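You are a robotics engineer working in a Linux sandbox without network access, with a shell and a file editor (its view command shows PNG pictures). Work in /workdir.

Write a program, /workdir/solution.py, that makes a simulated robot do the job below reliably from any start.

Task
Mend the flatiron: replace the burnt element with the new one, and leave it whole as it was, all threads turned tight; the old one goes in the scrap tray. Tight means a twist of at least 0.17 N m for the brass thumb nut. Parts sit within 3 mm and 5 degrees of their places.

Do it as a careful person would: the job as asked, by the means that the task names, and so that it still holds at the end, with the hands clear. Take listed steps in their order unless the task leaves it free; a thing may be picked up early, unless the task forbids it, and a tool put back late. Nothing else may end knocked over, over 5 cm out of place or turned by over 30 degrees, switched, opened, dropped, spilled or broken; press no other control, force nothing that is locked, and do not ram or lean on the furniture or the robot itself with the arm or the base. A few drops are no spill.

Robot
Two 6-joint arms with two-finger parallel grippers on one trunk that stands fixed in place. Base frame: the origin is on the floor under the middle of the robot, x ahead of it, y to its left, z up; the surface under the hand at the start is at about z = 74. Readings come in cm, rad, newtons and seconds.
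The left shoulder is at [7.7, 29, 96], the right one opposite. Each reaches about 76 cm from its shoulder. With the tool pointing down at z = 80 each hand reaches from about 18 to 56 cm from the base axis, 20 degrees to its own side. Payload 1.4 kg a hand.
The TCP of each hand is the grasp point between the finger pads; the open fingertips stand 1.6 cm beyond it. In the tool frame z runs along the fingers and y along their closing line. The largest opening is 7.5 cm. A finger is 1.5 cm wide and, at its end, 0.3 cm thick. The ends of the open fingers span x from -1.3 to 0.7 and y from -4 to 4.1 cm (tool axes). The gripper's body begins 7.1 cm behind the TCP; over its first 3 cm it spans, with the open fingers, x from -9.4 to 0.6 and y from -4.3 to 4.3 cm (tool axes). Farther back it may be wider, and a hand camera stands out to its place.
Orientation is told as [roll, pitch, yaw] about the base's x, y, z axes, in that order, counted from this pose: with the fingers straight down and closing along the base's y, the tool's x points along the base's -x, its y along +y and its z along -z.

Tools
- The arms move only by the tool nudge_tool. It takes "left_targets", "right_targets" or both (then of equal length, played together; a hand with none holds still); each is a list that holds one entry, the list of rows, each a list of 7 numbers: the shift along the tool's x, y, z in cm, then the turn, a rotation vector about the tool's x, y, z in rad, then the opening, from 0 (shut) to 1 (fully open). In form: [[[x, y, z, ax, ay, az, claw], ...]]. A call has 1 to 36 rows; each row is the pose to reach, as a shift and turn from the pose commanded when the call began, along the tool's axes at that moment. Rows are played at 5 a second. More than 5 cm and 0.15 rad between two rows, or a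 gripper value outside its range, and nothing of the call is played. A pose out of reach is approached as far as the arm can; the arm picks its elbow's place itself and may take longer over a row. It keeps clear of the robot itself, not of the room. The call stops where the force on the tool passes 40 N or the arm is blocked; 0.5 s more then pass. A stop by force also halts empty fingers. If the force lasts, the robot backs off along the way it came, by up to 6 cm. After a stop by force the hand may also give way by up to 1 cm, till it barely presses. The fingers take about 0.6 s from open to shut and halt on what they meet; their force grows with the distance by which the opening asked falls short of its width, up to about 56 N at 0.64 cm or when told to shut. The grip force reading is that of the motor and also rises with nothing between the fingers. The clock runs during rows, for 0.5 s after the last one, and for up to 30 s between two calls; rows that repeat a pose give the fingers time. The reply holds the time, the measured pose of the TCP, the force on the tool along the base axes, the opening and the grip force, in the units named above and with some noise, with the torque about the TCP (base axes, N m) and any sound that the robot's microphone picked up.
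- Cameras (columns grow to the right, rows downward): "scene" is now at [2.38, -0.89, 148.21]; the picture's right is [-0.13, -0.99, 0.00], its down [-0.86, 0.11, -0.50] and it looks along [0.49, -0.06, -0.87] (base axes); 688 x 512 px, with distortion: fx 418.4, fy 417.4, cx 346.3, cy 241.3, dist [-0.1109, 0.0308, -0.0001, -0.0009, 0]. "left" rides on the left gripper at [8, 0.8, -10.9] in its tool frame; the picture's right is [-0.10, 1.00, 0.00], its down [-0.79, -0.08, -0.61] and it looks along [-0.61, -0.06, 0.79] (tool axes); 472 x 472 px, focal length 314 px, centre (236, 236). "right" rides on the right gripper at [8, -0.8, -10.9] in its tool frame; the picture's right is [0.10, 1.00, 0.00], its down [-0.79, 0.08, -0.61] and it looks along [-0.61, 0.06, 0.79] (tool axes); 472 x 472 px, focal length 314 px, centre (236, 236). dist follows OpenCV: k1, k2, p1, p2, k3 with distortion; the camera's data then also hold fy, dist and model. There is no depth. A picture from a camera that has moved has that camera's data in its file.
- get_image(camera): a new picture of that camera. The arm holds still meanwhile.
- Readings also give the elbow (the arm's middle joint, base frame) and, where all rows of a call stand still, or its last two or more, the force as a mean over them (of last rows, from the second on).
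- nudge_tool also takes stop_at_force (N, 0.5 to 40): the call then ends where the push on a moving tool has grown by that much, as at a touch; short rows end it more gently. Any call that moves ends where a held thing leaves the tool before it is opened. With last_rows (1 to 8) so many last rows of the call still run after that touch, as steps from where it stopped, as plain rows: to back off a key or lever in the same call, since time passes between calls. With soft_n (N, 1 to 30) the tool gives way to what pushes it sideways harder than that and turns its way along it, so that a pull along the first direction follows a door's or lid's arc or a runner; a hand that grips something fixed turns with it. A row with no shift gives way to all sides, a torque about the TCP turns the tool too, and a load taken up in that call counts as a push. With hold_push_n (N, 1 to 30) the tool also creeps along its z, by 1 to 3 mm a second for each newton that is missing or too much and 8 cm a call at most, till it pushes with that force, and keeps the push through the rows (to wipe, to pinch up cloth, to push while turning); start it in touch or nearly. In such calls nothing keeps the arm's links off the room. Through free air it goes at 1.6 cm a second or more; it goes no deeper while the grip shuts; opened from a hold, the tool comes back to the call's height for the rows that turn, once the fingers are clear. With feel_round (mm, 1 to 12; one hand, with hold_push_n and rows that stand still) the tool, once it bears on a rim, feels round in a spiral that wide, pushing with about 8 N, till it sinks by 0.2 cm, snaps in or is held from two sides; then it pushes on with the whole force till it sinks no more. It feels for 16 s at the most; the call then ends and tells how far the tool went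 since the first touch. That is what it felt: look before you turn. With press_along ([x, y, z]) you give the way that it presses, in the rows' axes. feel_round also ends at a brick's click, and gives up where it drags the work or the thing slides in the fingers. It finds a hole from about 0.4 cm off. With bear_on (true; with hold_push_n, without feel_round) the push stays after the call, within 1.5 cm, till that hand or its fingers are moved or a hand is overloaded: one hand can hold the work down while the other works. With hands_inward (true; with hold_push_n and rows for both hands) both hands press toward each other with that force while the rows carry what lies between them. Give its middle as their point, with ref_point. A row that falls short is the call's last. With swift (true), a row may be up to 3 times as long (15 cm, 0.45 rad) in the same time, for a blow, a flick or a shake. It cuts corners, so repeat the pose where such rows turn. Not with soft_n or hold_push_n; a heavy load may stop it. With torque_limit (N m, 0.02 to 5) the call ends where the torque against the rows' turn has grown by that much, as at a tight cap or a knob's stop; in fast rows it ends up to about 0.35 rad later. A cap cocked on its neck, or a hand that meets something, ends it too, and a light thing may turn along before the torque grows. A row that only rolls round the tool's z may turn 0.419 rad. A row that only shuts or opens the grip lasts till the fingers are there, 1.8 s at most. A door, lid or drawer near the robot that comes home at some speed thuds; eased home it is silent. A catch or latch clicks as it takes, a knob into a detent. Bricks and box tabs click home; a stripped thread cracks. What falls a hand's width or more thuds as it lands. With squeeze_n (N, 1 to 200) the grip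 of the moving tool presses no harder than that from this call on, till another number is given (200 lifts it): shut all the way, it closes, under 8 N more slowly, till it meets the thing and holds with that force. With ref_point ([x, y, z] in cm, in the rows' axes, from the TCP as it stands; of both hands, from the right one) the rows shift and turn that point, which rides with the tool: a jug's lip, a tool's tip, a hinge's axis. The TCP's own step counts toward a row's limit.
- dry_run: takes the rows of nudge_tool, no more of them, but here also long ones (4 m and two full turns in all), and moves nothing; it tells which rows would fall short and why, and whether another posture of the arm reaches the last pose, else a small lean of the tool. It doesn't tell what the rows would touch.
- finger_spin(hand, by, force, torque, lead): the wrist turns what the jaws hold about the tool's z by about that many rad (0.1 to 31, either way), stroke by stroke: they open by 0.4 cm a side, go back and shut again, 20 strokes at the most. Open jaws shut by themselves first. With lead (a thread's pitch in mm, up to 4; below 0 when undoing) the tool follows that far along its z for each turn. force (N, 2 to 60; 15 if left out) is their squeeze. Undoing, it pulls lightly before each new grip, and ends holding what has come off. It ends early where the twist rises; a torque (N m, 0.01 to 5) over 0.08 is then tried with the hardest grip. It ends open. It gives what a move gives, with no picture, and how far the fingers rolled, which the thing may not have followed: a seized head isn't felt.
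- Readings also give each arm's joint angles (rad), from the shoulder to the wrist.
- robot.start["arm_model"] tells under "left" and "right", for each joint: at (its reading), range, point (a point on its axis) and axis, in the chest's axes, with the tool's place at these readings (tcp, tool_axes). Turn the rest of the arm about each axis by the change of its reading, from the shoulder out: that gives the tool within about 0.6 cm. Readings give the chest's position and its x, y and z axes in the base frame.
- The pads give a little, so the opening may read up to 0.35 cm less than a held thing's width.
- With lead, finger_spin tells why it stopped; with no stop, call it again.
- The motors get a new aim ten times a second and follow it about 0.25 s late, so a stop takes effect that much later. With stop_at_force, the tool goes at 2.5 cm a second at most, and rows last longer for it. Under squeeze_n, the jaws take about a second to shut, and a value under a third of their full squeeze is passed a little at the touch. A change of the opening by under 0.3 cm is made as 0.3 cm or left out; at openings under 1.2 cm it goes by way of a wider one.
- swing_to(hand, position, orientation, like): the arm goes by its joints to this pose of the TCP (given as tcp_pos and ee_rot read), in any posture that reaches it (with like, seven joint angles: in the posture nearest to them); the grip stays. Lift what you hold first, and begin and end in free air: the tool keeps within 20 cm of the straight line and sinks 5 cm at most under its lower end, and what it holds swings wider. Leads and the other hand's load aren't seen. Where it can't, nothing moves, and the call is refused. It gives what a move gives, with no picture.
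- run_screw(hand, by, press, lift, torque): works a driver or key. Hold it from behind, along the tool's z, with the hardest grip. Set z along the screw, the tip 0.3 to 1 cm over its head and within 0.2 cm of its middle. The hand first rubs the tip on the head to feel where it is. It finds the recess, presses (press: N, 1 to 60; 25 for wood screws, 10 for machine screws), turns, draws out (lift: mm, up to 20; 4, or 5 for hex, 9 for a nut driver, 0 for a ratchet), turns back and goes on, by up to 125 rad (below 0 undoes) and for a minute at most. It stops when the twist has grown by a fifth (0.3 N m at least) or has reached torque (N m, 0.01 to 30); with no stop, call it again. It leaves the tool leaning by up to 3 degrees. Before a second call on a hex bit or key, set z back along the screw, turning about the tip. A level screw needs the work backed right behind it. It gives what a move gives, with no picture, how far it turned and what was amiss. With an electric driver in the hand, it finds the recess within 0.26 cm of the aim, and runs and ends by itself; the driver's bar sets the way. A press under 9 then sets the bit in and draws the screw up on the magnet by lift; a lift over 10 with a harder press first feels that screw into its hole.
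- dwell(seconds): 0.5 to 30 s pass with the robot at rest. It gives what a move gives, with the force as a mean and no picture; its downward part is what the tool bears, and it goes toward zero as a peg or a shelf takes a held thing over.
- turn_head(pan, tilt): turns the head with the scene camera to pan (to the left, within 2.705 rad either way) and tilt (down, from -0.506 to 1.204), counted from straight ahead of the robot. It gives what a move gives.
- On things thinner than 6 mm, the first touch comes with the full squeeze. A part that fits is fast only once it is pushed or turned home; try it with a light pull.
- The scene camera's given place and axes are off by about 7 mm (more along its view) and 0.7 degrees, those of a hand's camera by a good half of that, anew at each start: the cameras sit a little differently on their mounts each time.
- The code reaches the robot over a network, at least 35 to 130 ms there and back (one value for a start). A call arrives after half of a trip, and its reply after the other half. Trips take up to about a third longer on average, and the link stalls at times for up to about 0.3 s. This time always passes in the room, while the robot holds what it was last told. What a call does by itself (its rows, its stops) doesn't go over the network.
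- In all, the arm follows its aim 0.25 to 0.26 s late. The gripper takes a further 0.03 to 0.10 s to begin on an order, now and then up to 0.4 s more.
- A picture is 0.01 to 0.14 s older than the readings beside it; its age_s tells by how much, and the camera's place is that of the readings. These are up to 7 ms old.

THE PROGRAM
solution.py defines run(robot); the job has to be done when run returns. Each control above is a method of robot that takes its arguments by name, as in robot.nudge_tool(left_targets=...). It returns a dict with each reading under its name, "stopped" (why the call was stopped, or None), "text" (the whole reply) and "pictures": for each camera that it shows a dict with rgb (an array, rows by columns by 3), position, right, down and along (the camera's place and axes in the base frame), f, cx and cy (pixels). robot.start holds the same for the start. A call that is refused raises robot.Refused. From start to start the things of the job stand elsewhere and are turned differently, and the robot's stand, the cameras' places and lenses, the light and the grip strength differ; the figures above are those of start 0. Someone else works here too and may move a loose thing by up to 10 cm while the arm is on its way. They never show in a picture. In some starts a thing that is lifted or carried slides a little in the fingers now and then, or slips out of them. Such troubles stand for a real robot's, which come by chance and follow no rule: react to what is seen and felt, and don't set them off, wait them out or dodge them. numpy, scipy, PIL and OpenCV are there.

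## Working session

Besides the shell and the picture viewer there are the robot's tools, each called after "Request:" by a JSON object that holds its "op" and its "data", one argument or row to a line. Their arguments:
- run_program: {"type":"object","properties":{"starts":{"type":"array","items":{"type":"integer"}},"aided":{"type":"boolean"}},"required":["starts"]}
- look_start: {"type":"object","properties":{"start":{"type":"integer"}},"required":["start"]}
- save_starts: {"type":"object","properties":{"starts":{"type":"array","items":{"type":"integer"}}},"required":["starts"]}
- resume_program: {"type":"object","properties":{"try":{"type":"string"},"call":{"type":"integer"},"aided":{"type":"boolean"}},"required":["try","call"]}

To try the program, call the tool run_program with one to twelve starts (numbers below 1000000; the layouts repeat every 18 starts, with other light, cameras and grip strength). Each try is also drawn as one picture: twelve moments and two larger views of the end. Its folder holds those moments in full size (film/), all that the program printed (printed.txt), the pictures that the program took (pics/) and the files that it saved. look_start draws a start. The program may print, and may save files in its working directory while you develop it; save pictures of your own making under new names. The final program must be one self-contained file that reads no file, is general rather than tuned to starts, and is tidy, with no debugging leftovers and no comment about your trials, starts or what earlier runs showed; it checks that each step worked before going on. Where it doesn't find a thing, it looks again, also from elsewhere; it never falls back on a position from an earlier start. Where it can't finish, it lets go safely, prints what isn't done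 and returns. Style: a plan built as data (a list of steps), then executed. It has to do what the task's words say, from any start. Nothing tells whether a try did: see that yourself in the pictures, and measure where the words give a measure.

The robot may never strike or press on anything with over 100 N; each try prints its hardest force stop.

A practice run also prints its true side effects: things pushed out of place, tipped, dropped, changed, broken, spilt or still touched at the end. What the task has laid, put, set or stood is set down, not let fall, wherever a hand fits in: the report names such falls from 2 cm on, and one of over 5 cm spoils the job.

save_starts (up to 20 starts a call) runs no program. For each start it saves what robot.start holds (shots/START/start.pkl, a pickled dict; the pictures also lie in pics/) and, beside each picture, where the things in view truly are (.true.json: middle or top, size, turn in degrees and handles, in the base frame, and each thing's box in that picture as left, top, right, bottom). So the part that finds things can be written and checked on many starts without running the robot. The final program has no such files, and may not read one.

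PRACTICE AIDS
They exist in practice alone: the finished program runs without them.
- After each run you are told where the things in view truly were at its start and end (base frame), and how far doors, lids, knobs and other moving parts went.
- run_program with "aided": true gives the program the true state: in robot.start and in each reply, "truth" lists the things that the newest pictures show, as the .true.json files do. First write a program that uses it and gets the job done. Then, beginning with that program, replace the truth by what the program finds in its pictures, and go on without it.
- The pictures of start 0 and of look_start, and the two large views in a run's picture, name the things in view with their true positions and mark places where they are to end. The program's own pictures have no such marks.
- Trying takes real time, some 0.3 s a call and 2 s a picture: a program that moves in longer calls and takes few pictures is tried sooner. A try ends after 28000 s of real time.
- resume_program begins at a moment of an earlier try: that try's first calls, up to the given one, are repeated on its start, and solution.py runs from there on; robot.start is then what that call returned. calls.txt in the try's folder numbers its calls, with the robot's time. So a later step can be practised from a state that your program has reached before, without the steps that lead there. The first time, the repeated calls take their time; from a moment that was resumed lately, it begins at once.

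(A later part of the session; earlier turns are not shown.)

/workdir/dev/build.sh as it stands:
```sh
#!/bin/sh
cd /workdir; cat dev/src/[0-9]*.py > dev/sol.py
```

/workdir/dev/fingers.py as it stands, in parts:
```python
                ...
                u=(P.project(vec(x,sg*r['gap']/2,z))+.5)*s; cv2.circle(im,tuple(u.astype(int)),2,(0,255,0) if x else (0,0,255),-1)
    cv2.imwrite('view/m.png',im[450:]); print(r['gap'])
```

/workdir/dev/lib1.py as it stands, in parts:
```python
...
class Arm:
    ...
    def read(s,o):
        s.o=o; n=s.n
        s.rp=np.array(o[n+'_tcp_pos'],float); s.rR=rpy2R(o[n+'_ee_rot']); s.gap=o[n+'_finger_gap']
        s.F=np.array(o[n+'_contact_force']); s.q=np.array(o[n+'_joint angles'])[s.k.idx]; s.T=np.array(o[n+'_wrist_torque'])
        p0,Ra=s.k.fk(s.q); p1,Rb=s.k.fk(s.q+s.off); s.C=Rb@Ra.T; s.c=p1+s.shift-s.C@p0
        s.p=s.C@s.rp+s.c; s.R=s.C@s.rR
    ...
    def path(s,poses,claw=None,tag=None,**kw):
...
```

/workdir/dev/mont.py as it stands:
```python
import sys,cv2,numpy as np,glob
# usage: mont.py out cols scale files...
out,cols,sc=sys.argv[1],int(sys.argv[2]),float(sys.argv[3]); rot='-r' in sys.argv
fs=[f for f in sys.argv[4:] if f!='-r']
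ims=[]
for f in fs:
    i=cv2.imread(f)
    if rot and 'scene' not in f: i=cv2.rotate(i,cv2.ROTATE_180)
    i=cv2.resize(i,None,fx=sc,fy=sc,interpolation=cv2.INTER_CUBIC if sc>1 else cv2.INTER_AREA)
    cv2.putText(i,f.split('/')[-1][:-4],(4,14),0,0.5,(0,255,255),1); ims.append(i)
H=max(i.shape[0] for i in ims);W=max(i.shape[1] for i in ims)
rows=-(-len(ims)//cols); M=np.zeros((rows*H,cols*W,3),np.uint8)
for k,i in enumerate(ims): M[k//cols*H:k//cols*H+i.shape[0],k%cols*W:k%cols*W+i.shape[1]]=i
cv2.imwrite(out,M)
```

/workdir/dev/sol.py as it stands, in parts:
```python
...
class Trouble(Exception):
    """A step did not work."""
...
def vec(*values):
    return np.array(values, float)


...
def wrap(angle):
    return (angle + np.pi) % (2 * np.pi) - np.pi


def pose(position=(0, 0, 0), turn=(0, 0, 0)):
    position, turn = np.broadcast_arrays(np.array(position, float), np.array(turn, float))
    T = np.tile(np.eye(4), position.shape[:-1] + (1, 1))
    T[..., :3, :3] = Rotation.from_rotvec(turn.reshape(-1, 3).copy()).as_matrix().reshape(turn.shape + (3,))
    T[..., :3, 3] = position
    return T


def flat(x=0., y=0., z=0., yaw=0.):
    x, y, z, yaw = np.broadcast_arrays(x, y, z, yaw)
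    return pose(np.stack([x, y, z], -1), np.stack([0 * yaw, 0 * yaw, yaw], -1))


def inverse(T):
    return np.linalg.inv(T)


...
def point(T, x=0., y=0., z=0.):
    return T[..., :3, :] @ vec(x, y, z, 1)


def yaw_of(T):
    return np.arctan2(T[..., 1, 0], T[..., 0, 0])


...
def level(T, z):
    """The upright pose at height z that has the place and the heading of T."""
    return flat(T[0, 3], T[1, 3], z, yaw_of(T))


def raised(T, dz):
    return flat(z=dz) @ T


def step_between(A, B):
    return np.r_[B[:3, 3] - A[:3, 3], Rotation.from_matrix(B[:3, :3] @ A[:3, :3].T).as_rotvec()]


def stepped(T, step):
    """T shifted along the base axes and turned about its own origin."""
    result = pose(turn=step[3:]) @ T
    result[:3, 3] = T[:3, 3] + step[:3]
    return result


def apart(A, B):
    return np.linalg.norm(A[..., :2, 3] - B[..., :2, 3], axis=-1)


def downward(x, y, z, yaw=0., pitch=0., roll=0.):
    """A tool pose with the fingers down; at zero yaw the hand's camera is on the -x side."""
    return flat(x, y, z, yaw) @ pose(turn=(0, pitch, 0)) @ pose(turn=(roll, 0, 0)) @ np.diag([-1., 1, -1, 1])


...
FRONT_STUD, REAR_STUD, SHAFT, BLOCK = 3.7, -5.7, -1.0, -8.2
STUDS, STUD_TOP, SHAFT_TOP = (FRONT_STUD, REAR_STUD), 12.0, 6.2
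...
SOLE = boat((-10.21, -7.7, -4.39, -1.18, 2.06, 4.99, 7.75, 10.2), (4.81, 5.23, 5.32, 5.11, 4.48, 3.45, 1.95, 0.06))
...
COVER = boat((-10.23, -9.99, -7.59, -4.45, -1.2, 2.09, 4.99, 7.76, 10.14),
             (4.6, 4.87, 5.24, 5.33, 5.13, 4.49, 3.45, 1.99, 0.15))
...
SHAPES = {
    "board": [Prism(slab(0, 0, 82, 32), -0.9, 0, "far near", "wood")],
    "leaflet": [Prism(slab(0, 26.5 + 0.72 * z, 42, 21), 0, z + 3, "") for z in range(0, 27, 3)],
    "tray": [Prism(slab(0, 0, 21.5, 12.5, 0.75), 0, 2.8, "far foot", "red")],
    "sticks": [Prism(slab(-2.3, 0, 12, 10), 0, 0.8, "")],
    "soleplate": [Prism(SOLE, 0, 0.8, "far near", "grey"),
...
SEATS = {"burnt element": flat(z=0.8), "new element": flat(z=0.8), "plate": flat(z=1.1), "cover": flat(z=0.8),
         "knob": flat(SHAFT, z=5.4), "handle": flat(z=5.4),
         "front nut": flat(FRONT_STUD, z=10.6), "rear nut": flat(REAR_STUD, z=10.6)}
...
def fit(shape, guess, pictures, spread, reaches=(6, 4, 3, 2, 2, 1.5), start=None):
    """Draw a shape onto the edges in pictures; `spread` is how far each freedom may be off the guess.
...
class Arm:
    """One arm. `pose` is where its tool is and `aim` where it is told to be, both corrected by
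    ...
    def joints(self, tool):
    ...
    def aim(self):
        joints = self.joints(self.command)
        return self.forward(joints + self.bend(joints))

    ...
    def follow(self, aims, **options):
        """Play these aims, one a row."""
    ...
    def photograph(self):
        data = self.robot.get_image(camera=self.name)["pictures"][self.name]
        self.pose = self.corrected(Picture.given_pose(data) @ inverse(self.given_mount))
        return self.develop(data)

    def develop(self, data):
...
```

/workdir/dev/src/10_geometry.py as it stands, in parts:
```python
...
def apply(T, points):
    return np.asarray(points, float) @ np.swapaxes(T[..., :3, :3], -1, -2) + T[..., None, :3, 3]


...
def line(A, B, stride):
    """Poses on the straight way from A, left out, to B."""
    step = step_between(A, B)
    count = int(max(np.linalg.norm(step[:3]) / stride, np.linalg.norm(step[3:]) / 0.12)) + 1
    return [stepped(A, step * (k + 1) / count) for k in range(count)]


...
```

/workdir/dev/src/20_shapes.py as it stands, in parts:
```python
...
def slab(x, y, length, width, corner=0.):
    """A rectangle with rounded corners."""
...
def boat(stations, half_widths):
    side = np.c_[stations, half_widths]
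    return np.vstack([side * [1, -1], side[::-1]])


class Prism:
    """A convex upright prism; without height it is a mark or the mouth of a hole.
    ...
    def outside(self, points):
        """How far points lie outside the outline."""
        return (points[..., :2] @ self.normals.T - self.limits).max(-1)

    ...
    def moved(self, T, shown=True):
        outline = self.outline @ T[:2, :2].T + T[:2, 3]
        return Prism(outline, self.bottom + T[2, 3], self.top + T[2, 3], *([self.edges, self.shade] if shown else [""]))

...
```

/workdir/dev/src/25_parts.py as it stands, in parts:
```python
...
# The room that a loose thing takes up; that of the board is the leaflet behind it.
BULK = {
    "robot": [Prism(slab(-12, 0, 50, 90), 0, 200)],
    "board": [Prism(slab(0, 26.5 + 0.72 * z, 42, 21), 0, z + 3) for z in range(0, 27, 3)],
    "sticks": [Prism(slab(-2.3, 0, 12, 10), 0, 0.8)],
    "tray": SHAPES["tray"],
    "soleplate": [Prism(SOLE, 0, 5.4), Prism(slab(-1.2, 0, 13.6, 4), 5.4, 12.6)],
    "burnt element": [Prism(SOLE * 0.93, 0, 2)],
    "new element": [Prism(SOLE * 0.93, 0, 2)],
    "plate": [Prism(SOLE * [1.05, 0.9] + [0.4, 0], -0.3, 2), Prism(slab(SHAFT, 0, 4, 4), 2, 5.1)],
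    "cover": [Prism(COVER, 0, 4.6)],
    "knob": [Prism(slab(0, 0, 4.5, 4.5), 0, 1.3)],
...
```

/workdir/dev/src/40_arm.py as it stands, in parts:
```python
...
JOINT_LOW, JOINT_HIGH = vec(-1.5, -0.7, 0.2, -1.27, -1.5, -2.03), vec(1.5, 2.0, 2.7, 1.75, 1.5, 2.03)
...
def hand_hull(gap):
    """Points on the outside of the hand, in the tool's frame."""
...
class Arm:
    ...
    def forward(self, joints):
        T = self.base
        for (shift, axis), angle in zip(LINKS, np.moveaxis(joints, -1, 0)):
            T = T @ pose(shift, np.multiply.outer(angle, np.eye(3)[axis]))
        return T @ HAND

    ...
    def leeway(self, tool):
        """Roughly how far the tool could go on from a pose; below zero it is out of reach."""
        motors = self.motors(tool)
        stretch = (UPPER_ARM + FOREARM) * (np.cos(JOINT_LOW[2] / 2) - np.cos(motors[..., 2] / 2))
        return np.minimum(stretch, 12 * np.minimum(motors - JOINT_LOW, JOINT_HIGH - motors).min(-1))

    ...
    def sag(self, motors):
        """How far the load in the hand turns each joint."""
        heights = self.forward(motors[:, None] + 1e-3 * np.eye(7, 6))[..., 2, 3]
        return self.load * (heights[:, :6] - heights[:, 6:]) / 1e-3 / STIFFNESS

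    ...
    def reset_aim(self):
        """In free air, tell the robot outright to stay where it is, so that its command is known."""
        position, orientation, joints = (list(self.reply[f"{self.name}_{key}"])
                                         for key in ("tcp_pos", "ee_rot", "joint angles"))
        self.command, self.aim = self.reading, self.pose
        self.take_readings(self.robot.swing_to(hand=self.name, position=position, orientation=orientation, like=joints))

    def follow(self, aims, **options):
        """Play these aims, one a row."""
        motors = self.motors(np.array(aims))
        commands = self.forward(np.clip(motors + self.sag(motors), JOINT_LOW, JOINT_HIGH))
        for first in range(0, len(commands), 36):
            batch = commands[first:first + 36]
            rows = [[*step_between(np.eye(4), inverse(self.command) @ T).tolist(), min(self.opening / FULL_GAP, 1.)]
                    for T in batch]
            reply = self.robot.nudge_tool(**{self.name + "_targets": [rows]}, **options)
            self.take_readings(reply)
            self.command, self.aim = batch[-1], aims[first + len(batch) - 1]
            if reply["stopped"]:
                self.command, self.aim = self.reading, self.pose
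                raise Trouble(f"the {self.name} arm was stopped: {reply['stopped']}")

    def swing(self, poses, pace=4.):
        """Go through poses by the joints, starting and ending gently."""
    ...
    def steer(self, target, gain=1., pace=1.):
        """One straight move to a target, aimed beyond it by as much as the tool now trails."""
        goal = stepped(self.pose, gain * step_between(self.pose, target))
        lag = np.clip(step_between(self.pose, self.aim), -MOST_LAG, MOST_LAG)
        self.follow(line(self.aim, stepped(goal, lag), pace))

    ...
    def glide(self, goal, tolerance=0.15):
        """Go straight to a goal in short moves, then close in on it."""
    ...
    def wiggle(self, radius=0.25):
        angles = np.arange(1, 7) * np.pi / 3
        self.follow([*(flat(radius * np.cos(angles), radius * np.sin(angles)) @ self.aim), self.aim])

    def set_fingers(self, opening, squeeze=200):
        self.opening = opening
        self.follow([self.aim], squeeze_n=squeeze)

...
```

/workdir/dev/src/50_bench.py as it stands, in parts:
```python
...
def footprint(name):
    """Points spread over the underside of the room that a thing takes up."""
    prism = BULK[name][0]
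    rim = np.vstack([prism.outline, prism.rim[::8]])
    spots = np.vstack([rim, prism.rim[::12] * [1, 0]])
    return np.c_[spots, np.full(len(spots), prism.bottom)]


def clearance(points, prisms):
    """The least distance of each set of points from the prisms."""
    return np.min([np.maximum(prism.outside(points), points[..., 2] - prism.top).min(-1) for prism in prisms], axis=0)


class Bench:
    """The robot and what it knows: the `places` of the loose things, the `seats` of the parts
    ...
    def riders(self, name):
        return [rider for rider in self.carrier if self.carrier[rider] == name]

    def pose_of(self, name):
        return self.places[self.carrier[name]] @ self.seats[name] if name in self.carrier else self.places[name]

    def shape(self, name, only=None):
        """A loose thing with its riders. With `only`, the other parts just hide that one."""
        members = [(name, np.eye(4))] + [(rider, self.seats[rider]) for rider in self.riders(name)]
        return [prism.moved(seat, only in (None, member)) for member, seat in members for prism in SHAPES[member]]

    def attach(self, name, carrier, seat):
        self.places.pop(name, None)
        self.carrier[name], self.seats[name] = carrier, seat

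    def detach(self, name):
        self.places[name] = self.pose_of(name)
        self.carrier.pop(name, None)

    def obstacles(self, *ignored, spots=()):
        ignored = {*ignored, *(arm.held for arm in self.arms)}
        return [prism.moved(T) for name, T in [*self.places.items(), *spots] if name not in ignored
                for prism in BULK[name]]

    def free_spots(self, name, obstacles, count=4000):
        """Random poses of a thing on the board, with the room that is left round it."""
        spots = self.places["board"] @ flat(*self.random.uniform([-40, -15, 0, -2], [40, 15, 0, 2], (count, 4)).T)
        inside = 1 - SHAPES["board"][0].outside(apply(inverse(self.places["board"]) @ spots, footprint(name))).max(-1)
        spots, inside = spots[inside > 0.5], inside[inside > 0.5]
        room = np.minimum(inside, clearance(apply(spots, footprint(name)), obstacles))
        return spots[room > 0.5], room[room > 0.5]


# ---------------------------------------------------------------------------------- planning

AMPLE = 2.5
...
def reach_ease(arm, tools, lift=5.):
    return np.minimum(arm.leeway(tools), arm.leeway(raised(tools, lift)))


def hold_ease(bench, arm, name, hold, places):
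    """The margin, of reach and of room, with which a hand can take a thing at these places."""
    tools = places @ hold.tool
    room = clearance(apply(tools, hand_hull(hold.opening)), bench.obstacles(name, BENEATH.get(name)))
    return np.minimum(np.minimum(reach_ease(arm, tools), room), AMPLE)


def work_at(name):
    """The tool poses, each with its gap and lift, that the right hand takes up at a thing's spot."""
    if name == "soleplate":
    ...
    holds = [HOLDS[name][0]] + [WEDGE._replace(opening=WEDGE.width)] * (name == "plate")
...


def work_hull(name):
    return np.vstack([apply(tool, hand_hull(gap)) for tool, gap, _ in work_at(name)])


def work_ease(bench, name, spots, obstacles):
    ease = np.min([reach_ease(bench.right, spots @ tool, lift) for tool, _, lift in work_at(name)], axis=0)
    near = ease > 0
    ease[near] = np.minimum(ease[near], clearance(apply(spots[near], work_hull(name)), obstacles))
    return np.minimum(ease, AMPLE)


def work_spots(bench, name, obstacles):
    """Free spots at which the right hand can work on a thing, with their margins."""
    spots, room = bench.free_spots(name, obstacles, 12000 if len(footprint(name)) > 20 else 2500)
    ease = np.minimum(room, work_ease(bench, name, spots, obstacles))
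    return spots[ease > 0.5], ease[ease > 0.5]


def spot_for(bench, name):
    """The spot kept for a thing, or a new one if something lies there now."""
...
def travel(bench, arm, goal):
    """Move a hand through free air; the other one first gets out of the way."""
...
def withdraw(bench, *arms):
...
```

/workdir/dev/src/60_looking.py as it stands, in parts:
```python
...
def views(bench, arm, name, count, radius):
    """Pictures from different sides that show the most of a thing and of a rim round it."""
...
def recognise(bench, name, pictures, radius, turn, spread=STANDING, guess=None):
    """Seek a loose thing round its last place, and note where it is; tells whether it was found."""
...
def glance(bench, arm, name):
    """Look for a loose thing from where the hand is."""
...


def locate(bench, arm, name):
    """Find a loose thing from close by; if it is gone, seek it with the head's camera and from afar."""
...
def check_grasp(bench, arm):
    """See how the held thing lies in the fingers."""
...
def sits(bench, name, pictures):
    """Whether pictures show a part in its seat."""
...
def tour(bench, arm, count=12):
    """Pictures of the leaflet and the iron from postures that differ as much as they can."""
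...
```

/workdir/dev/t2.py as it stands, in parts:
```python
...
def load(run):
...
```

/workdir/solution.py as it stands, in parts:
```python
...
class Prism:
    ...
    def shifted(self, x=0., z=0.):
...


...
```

```bash
cd /workdir; cat > dev/ed.py <<'EOF'
import glob
def sub(f,a,b,n=1):
    f=glob.glob(f'/workdir/dev/src/{f}*')[0] if not f.startswith(('dev','/')) else f
    s=open(f).read(); assert a in s,(f,a); open(f,'w').write(s.replace(a,b,n))
EOF
python - <<'EOF'
import sys; sys.path.insert(0,'dev')
from ed import sub
sub('60','''    joints, chosen, pictures, mounts = arm.joints(tools), [0], [], []''','''    joints, chosen, pictures, slips = arm.joints(tools), [0], [], []''')
sub('60','''        mounts.append(step_between(arm.given_mount, inverse(arm.reading) @ pictures[-1].given))
    arm.swing([arm.rest])
''','''        slips.append(step_between(np.eye(4), inverse(arm.reading) @ pictures[-1].given @ inverse(arm.given_mount)))
    arm.swing([arm.rest])
    usual = pose(*np.median(slips, axis=0).reshape(2, 3))
    arm.given_mount = usual @ arm.given_mount
    for picture in pictures:
        picture.tool = picture.tool @ inverse(usual)
''')
EOF
cat > dev/src/70_handling.py <<'EOF'


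# ---------------------------------------------------------------------------------- handling

def over(bench, name, tool):
    """A tool pose raised till the fingers are clear of the thing that a part belongs to."""
    root = bench.root(name)
    top = bench.places[root][2, 3] + BULK[root][-1].top
    return raised(tool, max(top + 3.6 - tool[2, 3], 4.5))


def reach_for(bench, arm, name, hold):
    """Set the fingers round a part, after a last look from just above it."""
    root = bench.root(name)
    expected, arm.opening = bench.places[root], hold.opening
    travel(bench, arm, over(bench, name, bench.pose_of(name) @ hold.tool))
    if not glance(bench, arm, root):
        locate(bench, arm, root)
        if apart(bench.places[root], expected) > 2:
            raise Trouble(f"the {root} has been moved")
        travel(bench, arm, over(bench, name, bench.pose_of(name) @ hold.tool))
    tool = bench.pose_of(name) @ hold.tool
    arm.glide(over(bench, name, tool), 0.35)
    arm.glide(tool)


def grip(arm, name, hold, squeeze=45):
    arm.set_fingers(0, squeeze)
    if abs(arm.gap - hold.width) > 0.4:
        arm.set_fingers(hold.opening)
        raise Trouble(f"the fingers missed the {name}")


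def lift(bench, arm, name, hold):
    """Raise a gripped part off the board or off the studs."""
    rise = ENTRY[name] + 2.2 if bench.carrier.get(name) == "soleplate" else 3.
    bench.detach(name)
    arm.held, arm.hold, arm.grasp = name, hold, inverse(arm.pose) @ bench.places[name]
    arm.grasp = flat(y=-point(arm.grasp, *hold.spot)[1]) @ arm.grasp
    arm.load = sum(WEIGHT[member] for member in [name, *bench.riders(name)])
    arm.glide(raised(arm.pose, rise), 0.6)


def take(bench, arm, name, hold):
    reach_for(bench, arm, name, hold)
    grip(arm, name, hold, 200 if name == "soleplate" else 45)
    lift(bench, arm, name, hold)
    return check_grasp(bench, arm)


def lower(arm, place, slack):
    """Bring the held thing straight down till it stands, within `slack` of the height of a place."""
    def height():
        return point(inverse(place) @ arm.pose @ arm.grasp, *arm.hold.spot)[2] - arm.hold.spot[2]

    stalls = 0
    while height() > -slack - 0.5 and stalls < 5:
        before = height()
        drop = 0.7 if stalls else np.clip(before - 0.2, 0.7, 2)
        arm.steer(place @ flat(z=before - drop) @ inverse(arm.grasp), pace=0.6)
        if before - height() > 0.3 * drop:
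            stalls = 0
        elif height() < slack:
            return
        else:
            stalls += 1
            arm.wiggle(0.15 + 0.05 * stalls)
    raise Trouble(f"the {arm.held} doesn't come to rest in its place")


def let_go(bench, arm):
    """Open the fingers without dragging the thing, and rise clear of it."""
    name = arm.held
    arm.load = 0.
    arm.follow([arm.pose])
    if name not in bench.carrier:
        bench.places[name] = arm.pose @ arm.grasp
    arm.held = None
    arm.set_fingers(arm.hold.opening)
    arm.glide(over(bench, name, arm.pose), 0.6)


def set_down(bench, arm, place):
    travel(bench, arm, raised(place @ inverse(arm.grasp), 2.2))
    check_grasp(bench, arm)
    lower(arm, place, 0.8)
    let_go(bench, arm)


def carry(bench, name, goal):
    """Bring a loose thing to a goal, by way of a free spot if no grip serves both ends."""
    grips = [(arm, hold._replace(yaw=hold.yaw - flip, pitch=pitch)) for arm in bench.arms for hold in HOLDS[name]
             for flip in (0, np.pi) for pitch in (0, -0.25, 0.25, -0.5, 0.5, -0.7)]

    def eases(places):
        return np.array([hold_ease(bench, arm, name, hold, places) - abs(hold.pitch) for arm, hold in grips])

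    def move(place):
        ease = eases(np.array([bench.places[name], place])).min(1)
        if ease.max() < -0.7:
            raise Trouble(f"no hand can move the {name}")
        arm, hold = grips[ease.argmax()]
        take(bench, arm, name, hold)
        set_down(bench, arm, place)

    ends = eases(np.array([bench.places[name], goal]))
    if ends.min(1).max() < 0.3:
        stops, room = bench.free_spots(name, bench.obstacles(name))
        between = eases(stops)
        ease = np.min([room, *(np.minimum(between, end[:, None]).max(0) for end in ends.T)], axis=0)
        if len(stops) and ease.max() > ends.min(1).max() + 0.1:
            move(stops[ease.argmax()])
    move(goal)


def depth_on_studs(bench, arm):
    """How far the held part has gone down past the tips of the studs or the shaft."""
    part = inverse(bench.places["soleplate"] @ SEATS[arm.held]) @ arm.pose @ arm.grasp
    return ENTRY[arm.held] - max(point(part, x)[2] for x in ([0] if arm.held in ROUND else STUDS))


def tap_on(bench, arm):
    """Dab the held part on the tips, each time where its holes are likeliest to meet them.

    Gives the seat as it was felt, or None."""
    seat = bench.places["soleplate"] @ SEATS[arm.held]
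    entry = seat @ flat(z=ENTRY[arm.held])
    offsets = np.array(list(itertools.product(np.linspace(-0.4, 0.4, 21), repeat=2)))
    odds = np.exp(-(offsets ** 2).sum(1) / (2 * 0.17 ** 2))
    travel(bench, arm, raised(entry @ inverse(arm.grasp), 2.5))
    check_grasp(bench, arm)
    for _ in range(6):
        target = entry @ flat(*offsets[odds.argmax()]) @ inverse(arm.grasp)
        arm.glide(raised(target, 0.4), 0.09)
        hover = arm.aim
        arm.steer(raised(target, -0.9), pace=0.35)
        if depth_on_studs(bench, arm) < 0.45:
            arm.wiggle()
        landed = point(inverse(seat) @ arm.pose @ arm.grasp)[:2]
        if depth_on_studs(bench, arm) > 0.45:
            return seat @ flat(*landed)
        odds *= 1 - 0.8 * np.exp(-((offsets - landed) ** 2).sum(1) / (2 * 0.12 ** 2))
        arm.follow(line(arm.aim, raised(hover, 0.3), 1.))
    return None


def thread_on(bench, name):
    """Fetch a part and start it on the studs; gives its seat."""
    arm, hold = bench.right, HOLDS[name][0]
    if hold_ease(bench, arm, name, hold, bench.places[name]) < 0.4:
        carry(bench, name, spot_for(bench, name))
    take(bench, arm, name, hold)
    for _ in range(4):
        travel(bench, arm, bench.places["soleplate"] @ SEATS[name] @ flat(z=STUD_TOP + 2.5 - SEATS[name][2, 3])
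               @ inverse(arm.grasp))
        locate(bench, arm, "soleplate")
        seat = tap_on(bench, arm)
        if seat is not None:
            return seat
    raise Trouble(f"the {name} doesn't go on")


# -------------------------------------------------------------------------------------- nuts

SWEEP, PITCH, THREAD_TURNS, TIGHT = 1.7, 0.1, 6., 0.33


def nut_hold(bench, name, turn):
    """The hold on a nut with the wrist turned so far from its middle."""
    nut = bench.pose_of(name)
    heading = np.arctan2(*(nut[:3, 3] - bench.right.base[:3, 3])[1::-1])
    return NUT_HOLDS[0]._replace(yaw=heading + turn - yaw_of(nut))


def wrist_turn(bench, name):
    return wrap(yaw_of(bench.right.aim) - yaw_of(bench.pose_of(name) @ nut_hold(bench, name, 0).tool))


def turn_wrist(bench, name, end):
    start = wrist_turn(bench, name)
    turns = np.linspace(start, end, int(abs(end - start) / 0.35) + 2)[1:]
    bench.right.follow([bench.pose_of(name) @ nut_hold(bench, name, turn).tool for turn in turns], swift=True)


def turns_out(bench, name):
    return (bench.seats[name] - SEATS[name])[2, 3] / PITCH


def stroke(bench, name, end, squeeze):
    """Grip a nut and turn it as far as the wrist goes."""
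    grip(bench.right, name, NUT_HOLDS[0], squeeze)
    turns = turns_out(bench, name) + 0.93 * (end - wrist_turn(bench, name)) / (2 * np.pi)
    bench.seats[name] = raised(SEATS[name], PITCH * np.clip(turns, 0, THREAD_TURNS))
    turn_wrist(bench, name, end)


def wind_back(bench, name, end):
    """Let a nut go, turn the wrist back, and see whether the iron has shifted."""
    arm = bench.right
    arm.set_fingers(NUT_HOLDS[0].opening)
    turn_wrist(bench, name, end)
    place, share, _ = fit(bench.shape("soleplate"), bench.places["soleplate"], [arm.photograph()],
                          [0.1, 0.1, 1e-3, 1e-4, 1e-4, 0.02], (12, 8, 6, 4, 3, 2))
    if share > 0.5:
        bench.places["soleplate"] = place


def comes_away(arm):
    """Try a gripped nut with a light pull."""
    start = arm.pose
    for _ in range(2):
        arm.follow(line(arm.aim, raised(arm.aim, 0.7), 0.4))
        if arm.aim[2, 3] - arm.pose[2, 3] > 0.9:
            break
    return arm.pose[2, 3] - start[2, 3] > 0.7


def unscrew(bench, name):
    arm = bench.right
    reach_for(bench, arm, name, nut_hold(bench, name, -SWEEP))
    for _ in range(20):
        stroke(bench, name, SWEEP, 25)
        if turns_out(bench, name) > THREAD_TURNS - 0.01 and comes_away(arm):
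            bench.seats[name] = inverse(bench.places["soleplate"]) @ arm.pose @ inverse(NUT_HOLDS[0].tool)
            return lift(bench, arm, name, NUT_HOLDS[0])
        wind_back(bench, name, -SWEEP)
    raise Trouble(f"the {name} doesn't come off")


def turn_tight(bench, name):
    """Bear on a nut, so that the iron stays, and turn it in small steps; tells whether it got tight."""
    arm = bench.right
    grip(arm, name, NUT_HOLDS[0], 200)
    arm.follow(line(arm.aim, raised(arm.pose, -1.3), 0.7))
    twists = [0., 0.]
    while np.mean(twists[-2:]) < TIGHT and wrist_turn(bench, name) > -SWEEP:
        step = np.clip(0.5 * (TIGHT + 0.03 - max(twists[-2:])), 0.03, 0.13)
        arm.follow([stepped(arm.aim, vec(0, 0, 0, 0, 0, -step))])
        twists.append(arm.twist)
    arm.follow(line(arm.aim, arm.pose, 0.7))
    return np.mean(twists[-2:]) >= TIGHT
EOF
cat > dev/src/80_plan.py <<'EOF'


# ------------------------------------------------------------------------------------- steps

def bring_iron(bench):
    if work_ease(bench, "soleplate", bench.places["soleplate"][None], bench.obstacles("soleplate")) < 0.5 \
            or apart(bench.places["soleplate"], bench.spots["soleplate"]) > 1:
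        carry(bench, "soleplate", bench.spots["soleplate"])
        locate(bench, bench.right, "soleplate")


def take_off(bench, name):
    arm = bench.right
    if bench.carrier.get(name) != "soleplate":
        return
    if name.endswith("nut"):
        unscrew(bench, name)
    else:
        picture = take(bench, arm, name, HOLDS[name][0])
        if name == "plate":
            bench.places["plate"] = picture.tool @ arm.grasp
            bench.attach("burnt element", "plate", inverse(SEATS["plate"]) @ SEATS["burnt element"])
            if not sits(bench, "burnt element", [picture]):
                bench.attach("burnt element", "soleplate", SEATS["burnt element"])
    set_down(bench, arm, raised(spot_for(bench, name), 0.3 * len(bench.riders(name))))


def pry_apart(bench):
    """The burnt element may be baked onto the plate: spread the fingers between them."""
    arm = bench.right
    if bench.carrier.get("burnt element") != "plate":
        return
    reach_for(bench, arm, "plate", WEDGE)
    for gap in np.linspace(4, WEDGE.width, 5):
        arm.set_fingers(gap)
    parted = arm.gap > WEDGE.width - 0.5
    arm.set_fingers(WEDGE.width - 1)
    arm.glide(over(bench, "plate", arm.pose), 0.6)
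    if not parted:
        raise Trouble("the burnt element doesn't come off the plate")
    bench.detach("burnt element")
    bench.places["plate"] = bench.places["plate"] @ flat(1.4)
    bench.places["burnt element"] = bench.places["burnt element"] @ flat(-0.8)


def put_on(bench, name):
    arm = bench.right
    if name not in bench.carrier:
        lower(arm, thread_on(bench, name), 0.35)
        bench.attach(name, "soleplate", SEATS[name])
        let_go(bench, arm)
    if not (glance(bench, arm, "soleplate") and sits(bench, name, [arm.photograph()])):
        print(f"The {name} may not sit right.")


def screw_on(bench, name):
    arm = bench.right
    if name in bench.carrier:
        reach_for(bench, arm, name, nut_hold(bench, name, SWEEP))
    else:
        thread_on(bench, name)
        bench.attach(name, "soleplate", raised(SEATS[name], PITCH * THREAD_TURNS))
        arm.held, arm.load = None, 0.
    while turns_out(bench, name) > 0.01:
        stroke(bench, name, -SWEEP, 9)
        wind_back(bench, name, SWEEP)
    for _ in range(6):
        if turn_tight(bench, name):
            arm.set_fingers(NUT_HOLDS[0].opening)
            return arm.glide(over(bench, name, arm.pose), 0.6)
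        wind_back(bench, name, SWEEP)
    raise Trouble(f"the {name} doesn't get tight")


def scrap(bench):
    tray = bench.places["tray"]
    arm = min(bench.arms, key=lambda arm: apart(arm.base, tray))
    locate(bench, arm, "tray")
    carry(bench, "burnt element", bench.places["tray"] @ flat(0.4, z=TRAY_FLOOR))


def return_iron(bench):
    if apart(bench.places["soleplate"], bench.home) > 2.5:
        carry(bench, "soleplate", bench.home)


def inspect(bench):
    pictures = views(bench, bench.right, "soleplate", 2, 1.5)
    if not recognise(bench, "soleplate", pictures, 4, 0.2, UNSURE):
        raise Trouble("the iron is not to be seen")
    for name in ("cover", "knob", "handle", "front nut", "rear nut"):
        if not sits(bench, name, pictures):
            raise Trouble(f"the {name} doesn't sit right")


# -------------------------------------------------------------------------------------- plan

PLAN = [
    ("clear the head's view", clear_view),
    ("find the things", find_things),
    ("calibrate the arms", calibrate_arms),
    ("measure the things", measure_things),
    ("share out the board", arrange),
    ("bring the iron within reach", bring_iron),
    ("undo the front nut", take_off, "front nut"),
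    ("undo the rear nut", take_off, "rear nut"),
    ("take off the handle", take_off, "handle"),
    ("take off the knob", take_off, "knob"),
    ("take off the cover", take_off, "cover"),
    ("take off the plate", take_off, "plate"),
    ("take off the burnt element", take_off, "burnt element"),
    ("put on the new element", put_on, "new element"),
    ("free the plate", pry_apart),
    ("put on the plate", put_on, "plate"),
    ("put on the cover", put_on, "cover"),
    ("put on the knob", put_on, "knob"),
    ("put on the handle", put_on, "handle"),
    ("tighten the front nut", screw_on, "front nut"),
    ("tighten the rear nut", screw_on, "rear nut"),
    ("scrap the burnt element", scrap),
    ("put the iron back", return_iron),
    ("inspect the iron", inspect),
    ("draw the hands back", withdraw),
]
ATTEMPTS = 4


def recover(bench):
    """After a mishap, lay down whatever is still held and draw the hands back."""
    for arm in bench.arms:
        if arm.held and abs(arm.gap - arm.hold.width) > 0.5:
            bench.places[arm.held] = level(arm.pose @ arm.grasp, bench.floor)
            arm.held, arm.load = None, 0.
        if arm.held:
            set_down(bench, arm, spot_for(bench, arm.held))
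        elif arm.opening == 0:
            arm.set_fingers(arm.gap + 1.2)
    withdraw(bench)
    for arm in bench.arms:
        arm.reset_aim()


def carry_out(bench, title, action, *arguments):
    for _ in range(ATTEMPTS):
        try:
            action(bench, *arguments)
            return True
        except (Trouble, bench.robot.Refused) as trouble:
            print(f"Couldn't {title}: {trouble}.")
        try:
            recover(bench)
        except (Trouble, bench.robot.Refused) as trouble:
            print(f"Couldn't draw back: {trouble}.")
    return False


def run(robot):
    bench = Bench(robot)
    for number, step in enumerate(PLAN):
        if not carry_out(bench, *step):
            print("Not done: " + "; ".join(title for title, *_ in PLAN[number:]) + ".")
            return
    print("The iron is mended.")
EOF
sh dev/build.sh
cat > dev/t8.py <<'EOF'
# kinematic mock: planner and logic only
import sys,json,pickle,time; sys.path.insert(0,'dev')
import sol; from sol import *
np.set_printoptions(precision=1,suppress=True,linewidth=200)
def truth(s):
    t={}
    for c in('left','right','scene'):
        for th in json.load(open(f'shots/{s}/pics/000_{c}.true.json'))['things']: t[th['name']]=th
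    t.setdefault('scrap tray',dict(centre=[70.3,2.2],yaw=-138))
    return {k:flat(*t[n]['centre'][:2],z,np.radians(t[n]['yaw'])) for k,n,z in[('board','iron repair board',74.2),('soleplate','soleplate',74.2),('tray','scrap tray',74.2),('new element','new element',75),('sticks','new element',74.2)]}
class Mock:
    class Refused(Exception): pass
    def __init__(s,n): s.start=pickle.load(open(f'shots/{n}/start.pkl','rb')); s.t=0; s.calls=0; s.o=dict(s.start); s.T={a:downward(*s.start[a+'_tcp_pos'],*s.start[a+'_ee_rot'][::-1]) for a in('left','right')}
    def swing_to(s,**k): return s.o
    def nudge_tool(s,**k):
        a='left' if 'left_targets' in k else 'right'; rows=np.array(k[a+'_targets'][0]); P=pose(np.vstack([[0,0,0],rows[:,:3]]),np.vstack([[0,0,0],rows[:,3:6]]))
        d=np.array([step_between(A,B) for A,B in zip(P,P[1:])]); m=3 if k.get('swift') else 1
        if np.linalg.norm(d[:,:3],axis=1).max()>5*m or np.linalg.norm(d[:,3:],axis=1).max()>.15*m: raise RuntimeError(f'long row {np.linalg.norm(d[:,:3],axis=1)} {np.linalg.norm(d[:,3:],axis=1)*100}')
        s.T[a]=s.T[a]@P[-1]; s.t+=.6+.2*len(rows); s.calls+=1
        s.o[a+'_tcp_pos']=s.T[a][:3,3]; s.o[a+'_ee_rot']=Rotation.from_matrix(s.T[a][:3,:3]@np.diag([-1,1,-1])).as_euler('xyz'); s.o[a+'_finger_gap']=max(rows[-1,6]*7.5,2.4); s.o[a+'_wrist_torque']=[0,0,.4]
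        return s.o
def main(n):
    r=Mock(n); b=Bench(r); b.places.update(truth(n)); b.home=b.places['soleplate']; out=[]
    Arm.photograph=lambda a:a.develop(a.robot.start['pictures'][a.name])
    sol.recognise=lambda *a,**k:True; sol.sits=lambda *a:True; sol.check_grasp=lambda b,a:a.photograph(); sol.fit=lambda s,g,*a:(g,1,1)
    def grip(a,name,h,sq=0):
        a.set_fingers(0)
        if h not in HOLDS[name][:1] or name=='soleplate' or a.name=='left': out.append(f'{name[:4]}:{a.name[0]}{h.yaw:.1f}/{h.pitch}')
    sol.grip=grip; sol.lower=lambda a,p,s:a.glide(p@inverse(a.grasp))
    for title,f,*args in PLAN:
        t=time.time()
        try:
            if f in(find_things,measure_things): continue
            if f is calibrate_arms:
                for a in b.arms: g=a.given_mount; tour(b,a); a.given_mount=g
                locate(b,b.right,'soleplate'); locate(b,b.right,'new element'); continue
            f(b,*args)
            if f is arrange: out.append(f'arr {time.time()-t:.0f}s iron {b.spots["soleplate"][:2,3]} {np.degrees(yaw_of(b.spots["soleplate"])):.0f}'); pickle.dump((b.places,b.spots),open(f'/tmp/lay{n}.pkl','wb'))
        except Trouble as e: out.append(f'!! {title}: {e}'); break
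    print(n,round(r.t),r.calls,' '.join(out),flush=True)
if __name__=='__main__':
    for n in sys.argv[1:]: main(int(n))
EOF
time python dev/t8.py 0 17
```

```text
0 84 52 !! calibrate the arms: the right hand has no free way
17 84 52 !! calibrate the arms: the right hand has no free way
real	0m1.317s
user	0m1.376s
sys	0m0.128s
```

```bash
cd /workdir; python - <<'EOF'
import sys; sys.path.insert(0,'dev')
from ed import sub
sub('25','slab(-12, 0, 50, 90)','slab(-13, 0, 50, 76)')
sub('40','downward(25, 40.5 * self.side','downward(26, 41 * self.side')
EOF
sh dev/build.sh; time (python dev/t8.py 0 1 2 3 4 5 6 7 8 & python dev/t8.py 9 10 11 12 13 14 15 16 17; wait)
```

```text
9 105 68 arr 19s iron [ 31.2 -13.2] -145 sole:r3.1/0 !! bring the iron within reach: the right hand is held up
0 107 68 arr 36s iron [ 27.1 -33.8] -115 sole:r3.1/0 !! bring the iron within reach: the right hand is held up
10 105 68 arr 23s iron [ 26.  -40.9] -98 sole:r3.1/0 !! bring the iron within reach: the right hand is held up
11 104 68 arr 20s iron [ 27.4 -30.9] -110 sole:r3.1/0 !! bring the iron within reach: the right hand is held up
1 108 68 arr 40s iron [ 36.2 -26.2] 175 sole:r3.1/0 !! bring the iron within reach: the right hand is held up
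12 106 68 arr 59s iron [ 37.6 -19.7] -168 sole:r3.1/0 !! bring the iron within reach: the right hand is held up
2 107 68 arr 50s iron [ 29.5 -24.1] -149 sole:r3.1/-0.25 !! bring the iron within reach: the right hand is held up
13 107 68 arr 20s iron [ 29.1 -29.9] -127 sole:r3.1/0 !! bring the iron within reach: the right hand is held up
3 104 69 arr 61s iron [ 39.7 -24.1] -163 sole:r3.1/-0.25 !! bring the iron within reach: the right hand is held up
14 109 68 arr 74s iron [ 25.2 -13.3] -154 sole:r3.1/-0.25 !! bring the iron within reach: the right hand is held up
4 107 68 arr 45s iron [ 33.7 -22.6] -148 sole:r3.1/-0.25 !! bring the iron within reach: the right hand is held up
5 108 69 arr 63s iron [ 41.7 -32.9] 159 sole:r3.1/0 !! bring the iron within reach: the right hand is held up
6 109 68 arr 28s iron [ 38.9 -28.5] 164 sole:r3.1/0 !! bring the iron within reach: the right hand is held up
7 108 69 arr 59s iron [ 42.3 -30. ] 159 sole:r3.1/-0.25 !! bring the iron within reach: the right hand is held upTraceback (most recent call last):
  File "/workdir/dev/t8.py", line 42, in <module>
    for n in sys.argv[1:]: main(int(n))
                           ~~~~^^^^^^^^
  File "/workdir/dev/t8.py", line 37, in main
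    f(b,*args)
    ~^^^^^^^^^
  File "/workdir/dev/sol.py", line 1354, in bring_iron
    carry(bench, "soleplate", bench.spots["soleplate"])
    ~~~~~^^^^^^^^^^^^^^^^^^^^^^^^^^^^^^^^^^^^^^^^^^^^^^
  File "/workdir/dev/sol.py", line 1218, in carry
    move(goal)
    ~~~~^^^^^^
  File "/workdir/dev/sol.py", line 1208, in move
    take(bench, arm, name, hold)
    ~~~~^^^^^^^^^^^^^^^^^^^^^^^^
  File "/workdir/dev/sol.py", line 1152, in take
    lift(bench, arm, name, hold)
    ~~~~^^^^^^^^^^^^^^^^^^^^^^^^
  File "/workdir/dev/sol.py", line 1146, in lift
    arm.glide(raised(arm.pose, rise), 0.6)
    ~~~~~~~~~^^^^^^^^^^^^^^^^^^^^^^^^^^^^^
  File "/workdir/dev/sol.py", line 603, in glide
    self.steer(waypoint)
    ~~~~~~~~~~^^^^^^^^^^
  File "/workdir/dev/sol.py", line 595, in steer
    self.follow(line(self.aim, stepped(goal, lag), pace))
    ~~~~~~~~~~~^^^^^^^^^^^^^^^^^^^^^^^^^^^^^^^^^^^^^^^^^^
  File "/workdir/dev/sol.py", line 574, in follow
    reply = self.robot.nudge_tool(**{self.name + "_targets": [rows]}, **options)
  File "/workdir/dev/t8.py", line 18, in nudge_tool
    if np.linalg.norm(d[:,:3],axis=1).max()>5*m or np.linalg.norm(d[:,3:],axis=1).max()>.15*m: raise RuntimeError(f'long row {np.linalg.norm(d[:,:3],axis=1)} {np.linalg.norm(d[:,3:],axis=1)*100}')
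                                                                                               ^^^^^^^^^^^^^^^^^^^^^^^^^^^^^^^^^^^^^^^^^^^^^^^^^^^^^^^^^^^^^^^^^^^^^^^^^^^^^^^^^^^^^^^^^^^^^^^^^^^^^
RuntimeError: long row [5.8 0.8] [13.4  0. ]
Traceback (most recent call last):
  File "/workdir/dev/t8.py", line 42, in <module>
    for n in sys.argv[1:]: main(int(n))
                           ~~~~^^^^^^^^
  File "/workdir/dev/t8.py", line 37, in main
    f(b,*args)
    ~^^^^^^^^^
  File "/workdir/dev/sol.py", line 1354, in bring_iron
    carry(bench, "soleplate", bench.spots["soleplate"])
    ~~~~~^^^^^^^^^^^^^^^^^^^^^^^^^^^^^^^^^^^^^^^^^^^^^^
  File "/workdir/dev/sol.py", line 1218, in carry
    move(goal)
    ~~~~^^^^^^
  File "/workdir/dev/sol.py", line 1208, in move
    take(bench, arm, name, hold)
    ~~~~^^^^^^^^^^^^^^^^^^^^^^^^
  File "/workdir/dev/sol.py", line 1152, in take
    lift(bench, arm, name, hold)
    ~~~~^^^^^^^^^^^^^^^^^^^^^^^^
  File "/workdir/dev/sol.py", line 1146, in lift
    arm.glide(raised(arm.pose, rise), 0.6)
    ~~~~~~~~~^^^^^^^^^^^^^^^^^^^^^^^^^^^^^
  File "/workdir/dev/sol.py", line 603, in glide
    self.steer(waypoint)
    ~~~~~~~~~~^^^^^^^^^^
  File "/workdir/dev/sol.py", line 595, in steer
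    self.follow(line(self.aim, stepped(goal, lag), pace))
    ~~~~~~~~~~~^^^^^^^^^^^^^^^^^^^^^^^^^^^^^^^^^^^^^^^^^^
  File "/workdir/dev/sol.py", line 574, in follow
    reply = self.robot.nudge_tool(**{self.name + "_targets": [rows]}, **options)
  File "/workdir/dev/t8.py", line 18, in nudge_tool
    if np.linalg.norm(d[:,:3],axis=1).max()>5*m or np.linalg.norm(d[:,3:],axis=1).max()>.15*m: raise RuntimeError(f'long row {np.linalg.norm(d[:,:3],axis=1)} {np.linalg.norm(d[:,3:],axis=1)*100}')
                                                                                               ^^^^^^^^^^^^^^^^^^^^^^^^^^^^^^^^^^^^^^^^^^^^^^^^^^^^^^^^^^^^^^^^^^^^^^^^^^^^^^^^^^^^^^^^^^^^^^^^^^^^^
RuntimeError: long row [6.2 0.8] [14.  0.]

real	7m42.206s
user	11m9.265s
sys	1m3.101s
```

```bash
cd /workdir; python - <<'EOF'
import sys; sys.path.insert(0,'dev')
from ed import sub
sub('25','''BULK = {''','''ROUGH = boat((-10.2, 2, 10.2), (5.3, 5.0, 0.7))
BULK = {''')
sub('25','''    "soleplate": [Prism(SOLE, 0, 5.4), Prism(slab(-1.2, 0, 13.6, 4), 5.4, 12.6)],
    "burnt element": [Prism(SOLE * 0.93, 0, 2)],
    "new element": [Prism(SOLE * 0.93, 0, 2)],
    "plate": [Prism(SOLE * [1.05, 0.9] + [0.4, 0], -0.3, 2), Prism(slab(SHAFT, 0, 4, 4), 2, 5.1)],
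    "cover": [Prism(COVER, 0, 4.6)],''','''    "soleplate": [Prism(ROUGH, 0, 4.6), Prism(slab(-1.2, 0, 13.6, 4), 4.6, 12.6)],
    "burnt element": [Prism(ROUGH * 0.92, 0, 2)],
    "new element": [Prism(ROUGH * 0.92, 0, 2)],
    "plate": [Prism(ROUGH * [1.02, 0.9], -0.3, 2), Prism(slab(SHAFT, 0, 4, 4), 2, 5.1)],
    "cover": [Prism(ROUGH, 0, 4.6)],''')
sub('25','''[Prism(slab(0, 26.5 + 0.72 * z, 42, 21), 0, z + 3) for z in range(0, 27, 3)]''','''[Prism(slab(0, 26.5 + 0.72 * low, 42, 21), 0, high) for low, high in itertools.pairwise((0, 4, 8, 12, 18, 27))]''')
sub('40','''    def follow(self, aims, **options):
        """Play these aims, one a row."""
        motors = self.motors(np.array(aims))
        commands = self.forward(np.clip(motors + self.sag(motors), JOINT_LOW, JOINT_HIGH))
''','''    def follow(self, aims, load=None, **options):
        """Play these aims, one a row, and meanwhile take up or give off a load."""
        motors = self.motors(np.array(aims))
        loads = np.linspace(self.load, self.load if load is None else load, len(aims) + 1)[1:]
        commands = self.forward(np.clip(motors + loads[:, None] * self.sag(motors), JOINT_LOW, JOINT_HIGH))
        self.load = loads[-1]
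''')
sub('40','''"""How far the load in the hand turns each joint."""''','''"""How far each newton in the hand turns the joints."""''')
sub('40','return self.load * (heights','return (heights')
sub('70','''    arm.load = sum(WEIGHT[member] for member in [name, *bench.riders(name)])
    arm.glide(raised(arm.pose, rise), 0.6)''','''    goal, weight = raised(arm.pose, rise), sum(WEIGHT[member] for member in [name, *bench.riders(name)])
    arm.follow([raised(arm.pose, 0.3)] * int(1 + weight / 2), load=weight)
    arm.glide(goal, 0.6)''')
sub('70','''    arm.load = 0.
    arm.follow([arm.pose])
''','''    arm.follow([arm.pose] * int(1 + arm.load / 2), load=0.)
''')
s=open('dev/src/50_bench.py').read()
a=s.index('    def free_spots'); b=s.index('# ---------------------------------------------------------------------------------- planning')
s=s[:a]+'''    def random_spots(self, count):
        return self.places["board"] @ flat(*self.random.uniform([-39, -14, 0, -2], [39, 14, 0, 2], (count, 4)).T)

    def room(self, name, spots, obstacles):
        """The room that a thing has at these spots, to the obstacles and to the board's edge."""
        overhang = SHAPES["board"][0].outside(apply(inverse(self.places["board"]) @ spots, footprint(name))).max(-1)
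        return np.minimum(1.5 - overhang, clearance(apply(spots, footprint(name)), obstacles))


'''+s[b:]
open('dev/src/50_bench.py','w').write(s)
sub('50','''    rim = np.vstack([prism.outline, prism.rim[::8]])
    spots = np.vstack([rim, prism.rim[::12] * [1, 0]])''','''    spots = np.vstack([prism.outline, prism.rim[4::9], prism.outline.mean(0)])''')
sub('50','''    return np.vstack([apply(tool, hand_hull(gap)) for tool, gap, _ in work_at(name)])''','''    points = np.unique(np.vstack([apply(tool, hand_hull(gap)) for tool, gap, _ in work_at(name)]), axis=0)
    return points[points[:, 2] < 15]''')
sub('50','''    ease = np.min([reach_ease(bench.right, spots @ tool, lift) for tool, _, lift in work_at(name)], axis=0)
    near = ease > 0
    ease[near] = np.minimum(ease[near], clearance(apply(spots[near], work_hull(name)), obstacles))
    return np.minimum(ease, AMPLE)''','''    reaches = [reach_ease(bench.right, spots @ tool, lift) for tool, _, lift in work_at(name)]
    return np.minimum(np.min([*reaches, clearance(apply(spots, work_hull(name)), obstacles)], axis=0), AMPLE)''')
sub('50','''    spots, room = bench.free_spots(name, obstacles, 12000 if len(footprint(name)) > 20 else 2500)
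    ease = np.minimum(room, work_ease(bench, name, spots, obstacles))
    return spots[ease > 0.5], ease[ease > 0.5]''','''    spots = bench.random_spots(30000)
    spots = spots[bench.right.leeway(spots @ work_at(name)[0][0]) > 0.5][:4000]
    spots = spots[bench.room(name, spots, obstacles) > 0.5]
    ease = np.minimum(bench.room(name, spots, obstacles), work_ease(bench, name, spots, obstacles))
    best = np.argsort(-ease, kind="stable")[:min(300, (ease > 0.5).sum())]
    return spots[best], ease[best]''')
sub('70','''        stops, room = bench.free_spots(name, bench.obstacles(name))
        between = eases(stops)
        ease = np.min([room, *(np.minimum(between, end[:, None]).max(0) for end in ends.T)], axis=0)''','''        stops = bench.random_spots(2000)
        stops = stops[bench.room(name, stops, bench.obstacles(name)) > 1.5][:300]
        between = eases(stops)
        ease = np.min([np.minimum(between, end[:, None]).max(0) for end in ends.T], axis=0)''')
sub('dev/t8.py',"def main(n):","Arm.sag=lambda a,m:0*m\nlo=sol.lay_out; LM=[]\ndef lay(c,r): o=lo(c,r); LM.append(o[0]); lay.n=[len(v[0]) for v in c.values()]; return o\nsol.lay_out=lay\ndef main(n):\n    LM.clear()")
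sub('dev/t8.py',"f'arr {time.time()-t:.0f}s iron","f'arr {time.time()-t:.0f}s {len(LM)} {max(LM):.1f} {lay.n[:4]} iron")
EOF
sh dev/build.sh; export OMP_NUM_THREADS=1 OPENBLAS_NUM_THREADS=1; time (python dev/t8.py 0 1 2 3 4 5 6 7 8 2>&1 | tail -12 | cut -c1-250 & python dev/t8.py 9 10 11 12 13 14 15 16 17 2>&1 | tail -12| cut -c1-250; wait)
```

```text
9 947 669 arr 6s 86 2.0 [300, 300, 300, 300] iron [ 29.  -25.3] -124 sole:r3.1/0 new :r0.0/0.25 burn:l1.6/0 sole:r3.1/0
10 213 137 arr 4s 46 2.2 [300, 300, 300, 300] iron [ 26.  -10.6] -131 sole:r3.1/0 !! undo the front nut: the right hand has no free way
11 945 672 arr 5s 66 1.6 [300, 300, 300, 300] iron [ 29.5 -25.3] -127 sole:r3.1/0 new :r0.0/0 burn:l1.6/0 sole:r3.1/0
12 96 60 !! share out the board: there is no room to work on the board
13 926 647 arr 6s 129 1.1 [300, 300, 300, 300] iron [ 30. -22.] -134 sole:r3.1/0 new :r1.6/-0.25 burn:r1.6/0.5 !! scrap the burnt element: the right hand has no free way
14 98 60 !! share out the board: there is no room to work on the board
15 103 60 !! share out the board: there is no room to work on the board
16 990 694 arr 7s 137 1.1 [300, 300, 300, 300] iron [ 36.1 -23.5] -161 sole:r3.1/0 new :r1.6/-0.25 burn:r1.6/0 burn:l1.6/0 sole:r3.1/0
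17 95 60 !! share out the board: there is no room to work on the board
0 675 481 arr 6s 137 1.1 [300, 300, 300, 300] iron [ 25.  -36.1] -110 sole:r3.1/0 new :r1.6/-0.25 !! tighten the front nut: the right hand has no free way
1 973 679 arr 8s 177 1.0 [300, 300, 300, 300] iron [ 35.4 -22.3] -159 sole:r3.1/0 new :r1.6/-0.25 burn:l1.6/0 sole:r3.1/0
2 976 674 arr 5s 132 1.1 [300, 300, 300, 300] iron [ 26.  -15.9] -110 sole:r3.1/-0.25 new :r0.0/0 burn:l0.0/0.5 sole:r3.1/-0.25
3 965 677 arr 7s 197 0.7 [131, 300, 300, 300] iron [ 35.6 -37.1] -83 sole:r3.1/0 new :r0.0/0 burn:l1.6/-0.5 sole:r3.1/0
4 99 60 !! share out the board: there is no room to work on the board
5 97 60 !! share out the board: there is no room to work on the board
6 985 672 arr 6s 99 1.3 [208, 300, 300, 300] iron [ 38.5 -29.9] 161 sole:r3.1/0 new :r1.6/-0.25 burn:l0.0/-0.5 sole:r3.1/0
7 97 60 !! share out the board: there is no room to work on the board
8 98 60 !! share out the board: there is no room to work on the board
real	1m29.781s
user	2m39.290s
sys	0m1.709s
```

```bash
cd /workdir; cat > dev/lay.py <<'EOF'
from t8 import *
import os
ims=[]
for n in sys.argv[1:]:
    pl,sp=pickle.load(open(f'/tmp/lay{n}.pkl','rb')) if os.path.exists(f'/tmp/lay{n}.pkl') else (truth(int(n)),{})
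    im=np.full((400,620,3),255,np.uint8); px=lambda p:np.c_[(50-p[:,1])*5,(78-p[:,0])*5].astype(np.int32)
    cv2.polylines(im,[px(SHAPES['board'][0].moved(pl['board']).outline)],True,(0,120,200),2)
    for k,T in pl.items():
        for p in BULK[k]: cv2.polylines(im,[px(p.moved(T).outline)],True,(150,150,150),1)
    for k,T in sp.items():
        for p in BULK[k]: cv2.polylines(im,[px(p.moved(T).outline)],True,(0,0,200),1)
        cv2.putText(im,k[:5],tuple(px(T[None,:3,3])[0]),0,.4,(0,0,0))
    for r in(40,50): cv2.circle(im,tuple(px(np.array([[6,-30]]))[0]),5*r,(0,180,0))
    cv2.putText(im,n,(5,20),0,.7,(0,0,0)); ims.append(im)
while len(ims)%3: ims.append(im*0)
cv2.imwrite('view/m.png',np.vstack([np.hstack(ims[i:i+3]) for i in range(0,len(ims),3)]))
EOF
python dev/lay.py 0 3 6 4 8 14 15 17 7; python dev/mont.py view/m1.png 3 0.9 shots/{17,7,14,8,15,5}/pics/000_scene.png
```

```text
(no output)
```

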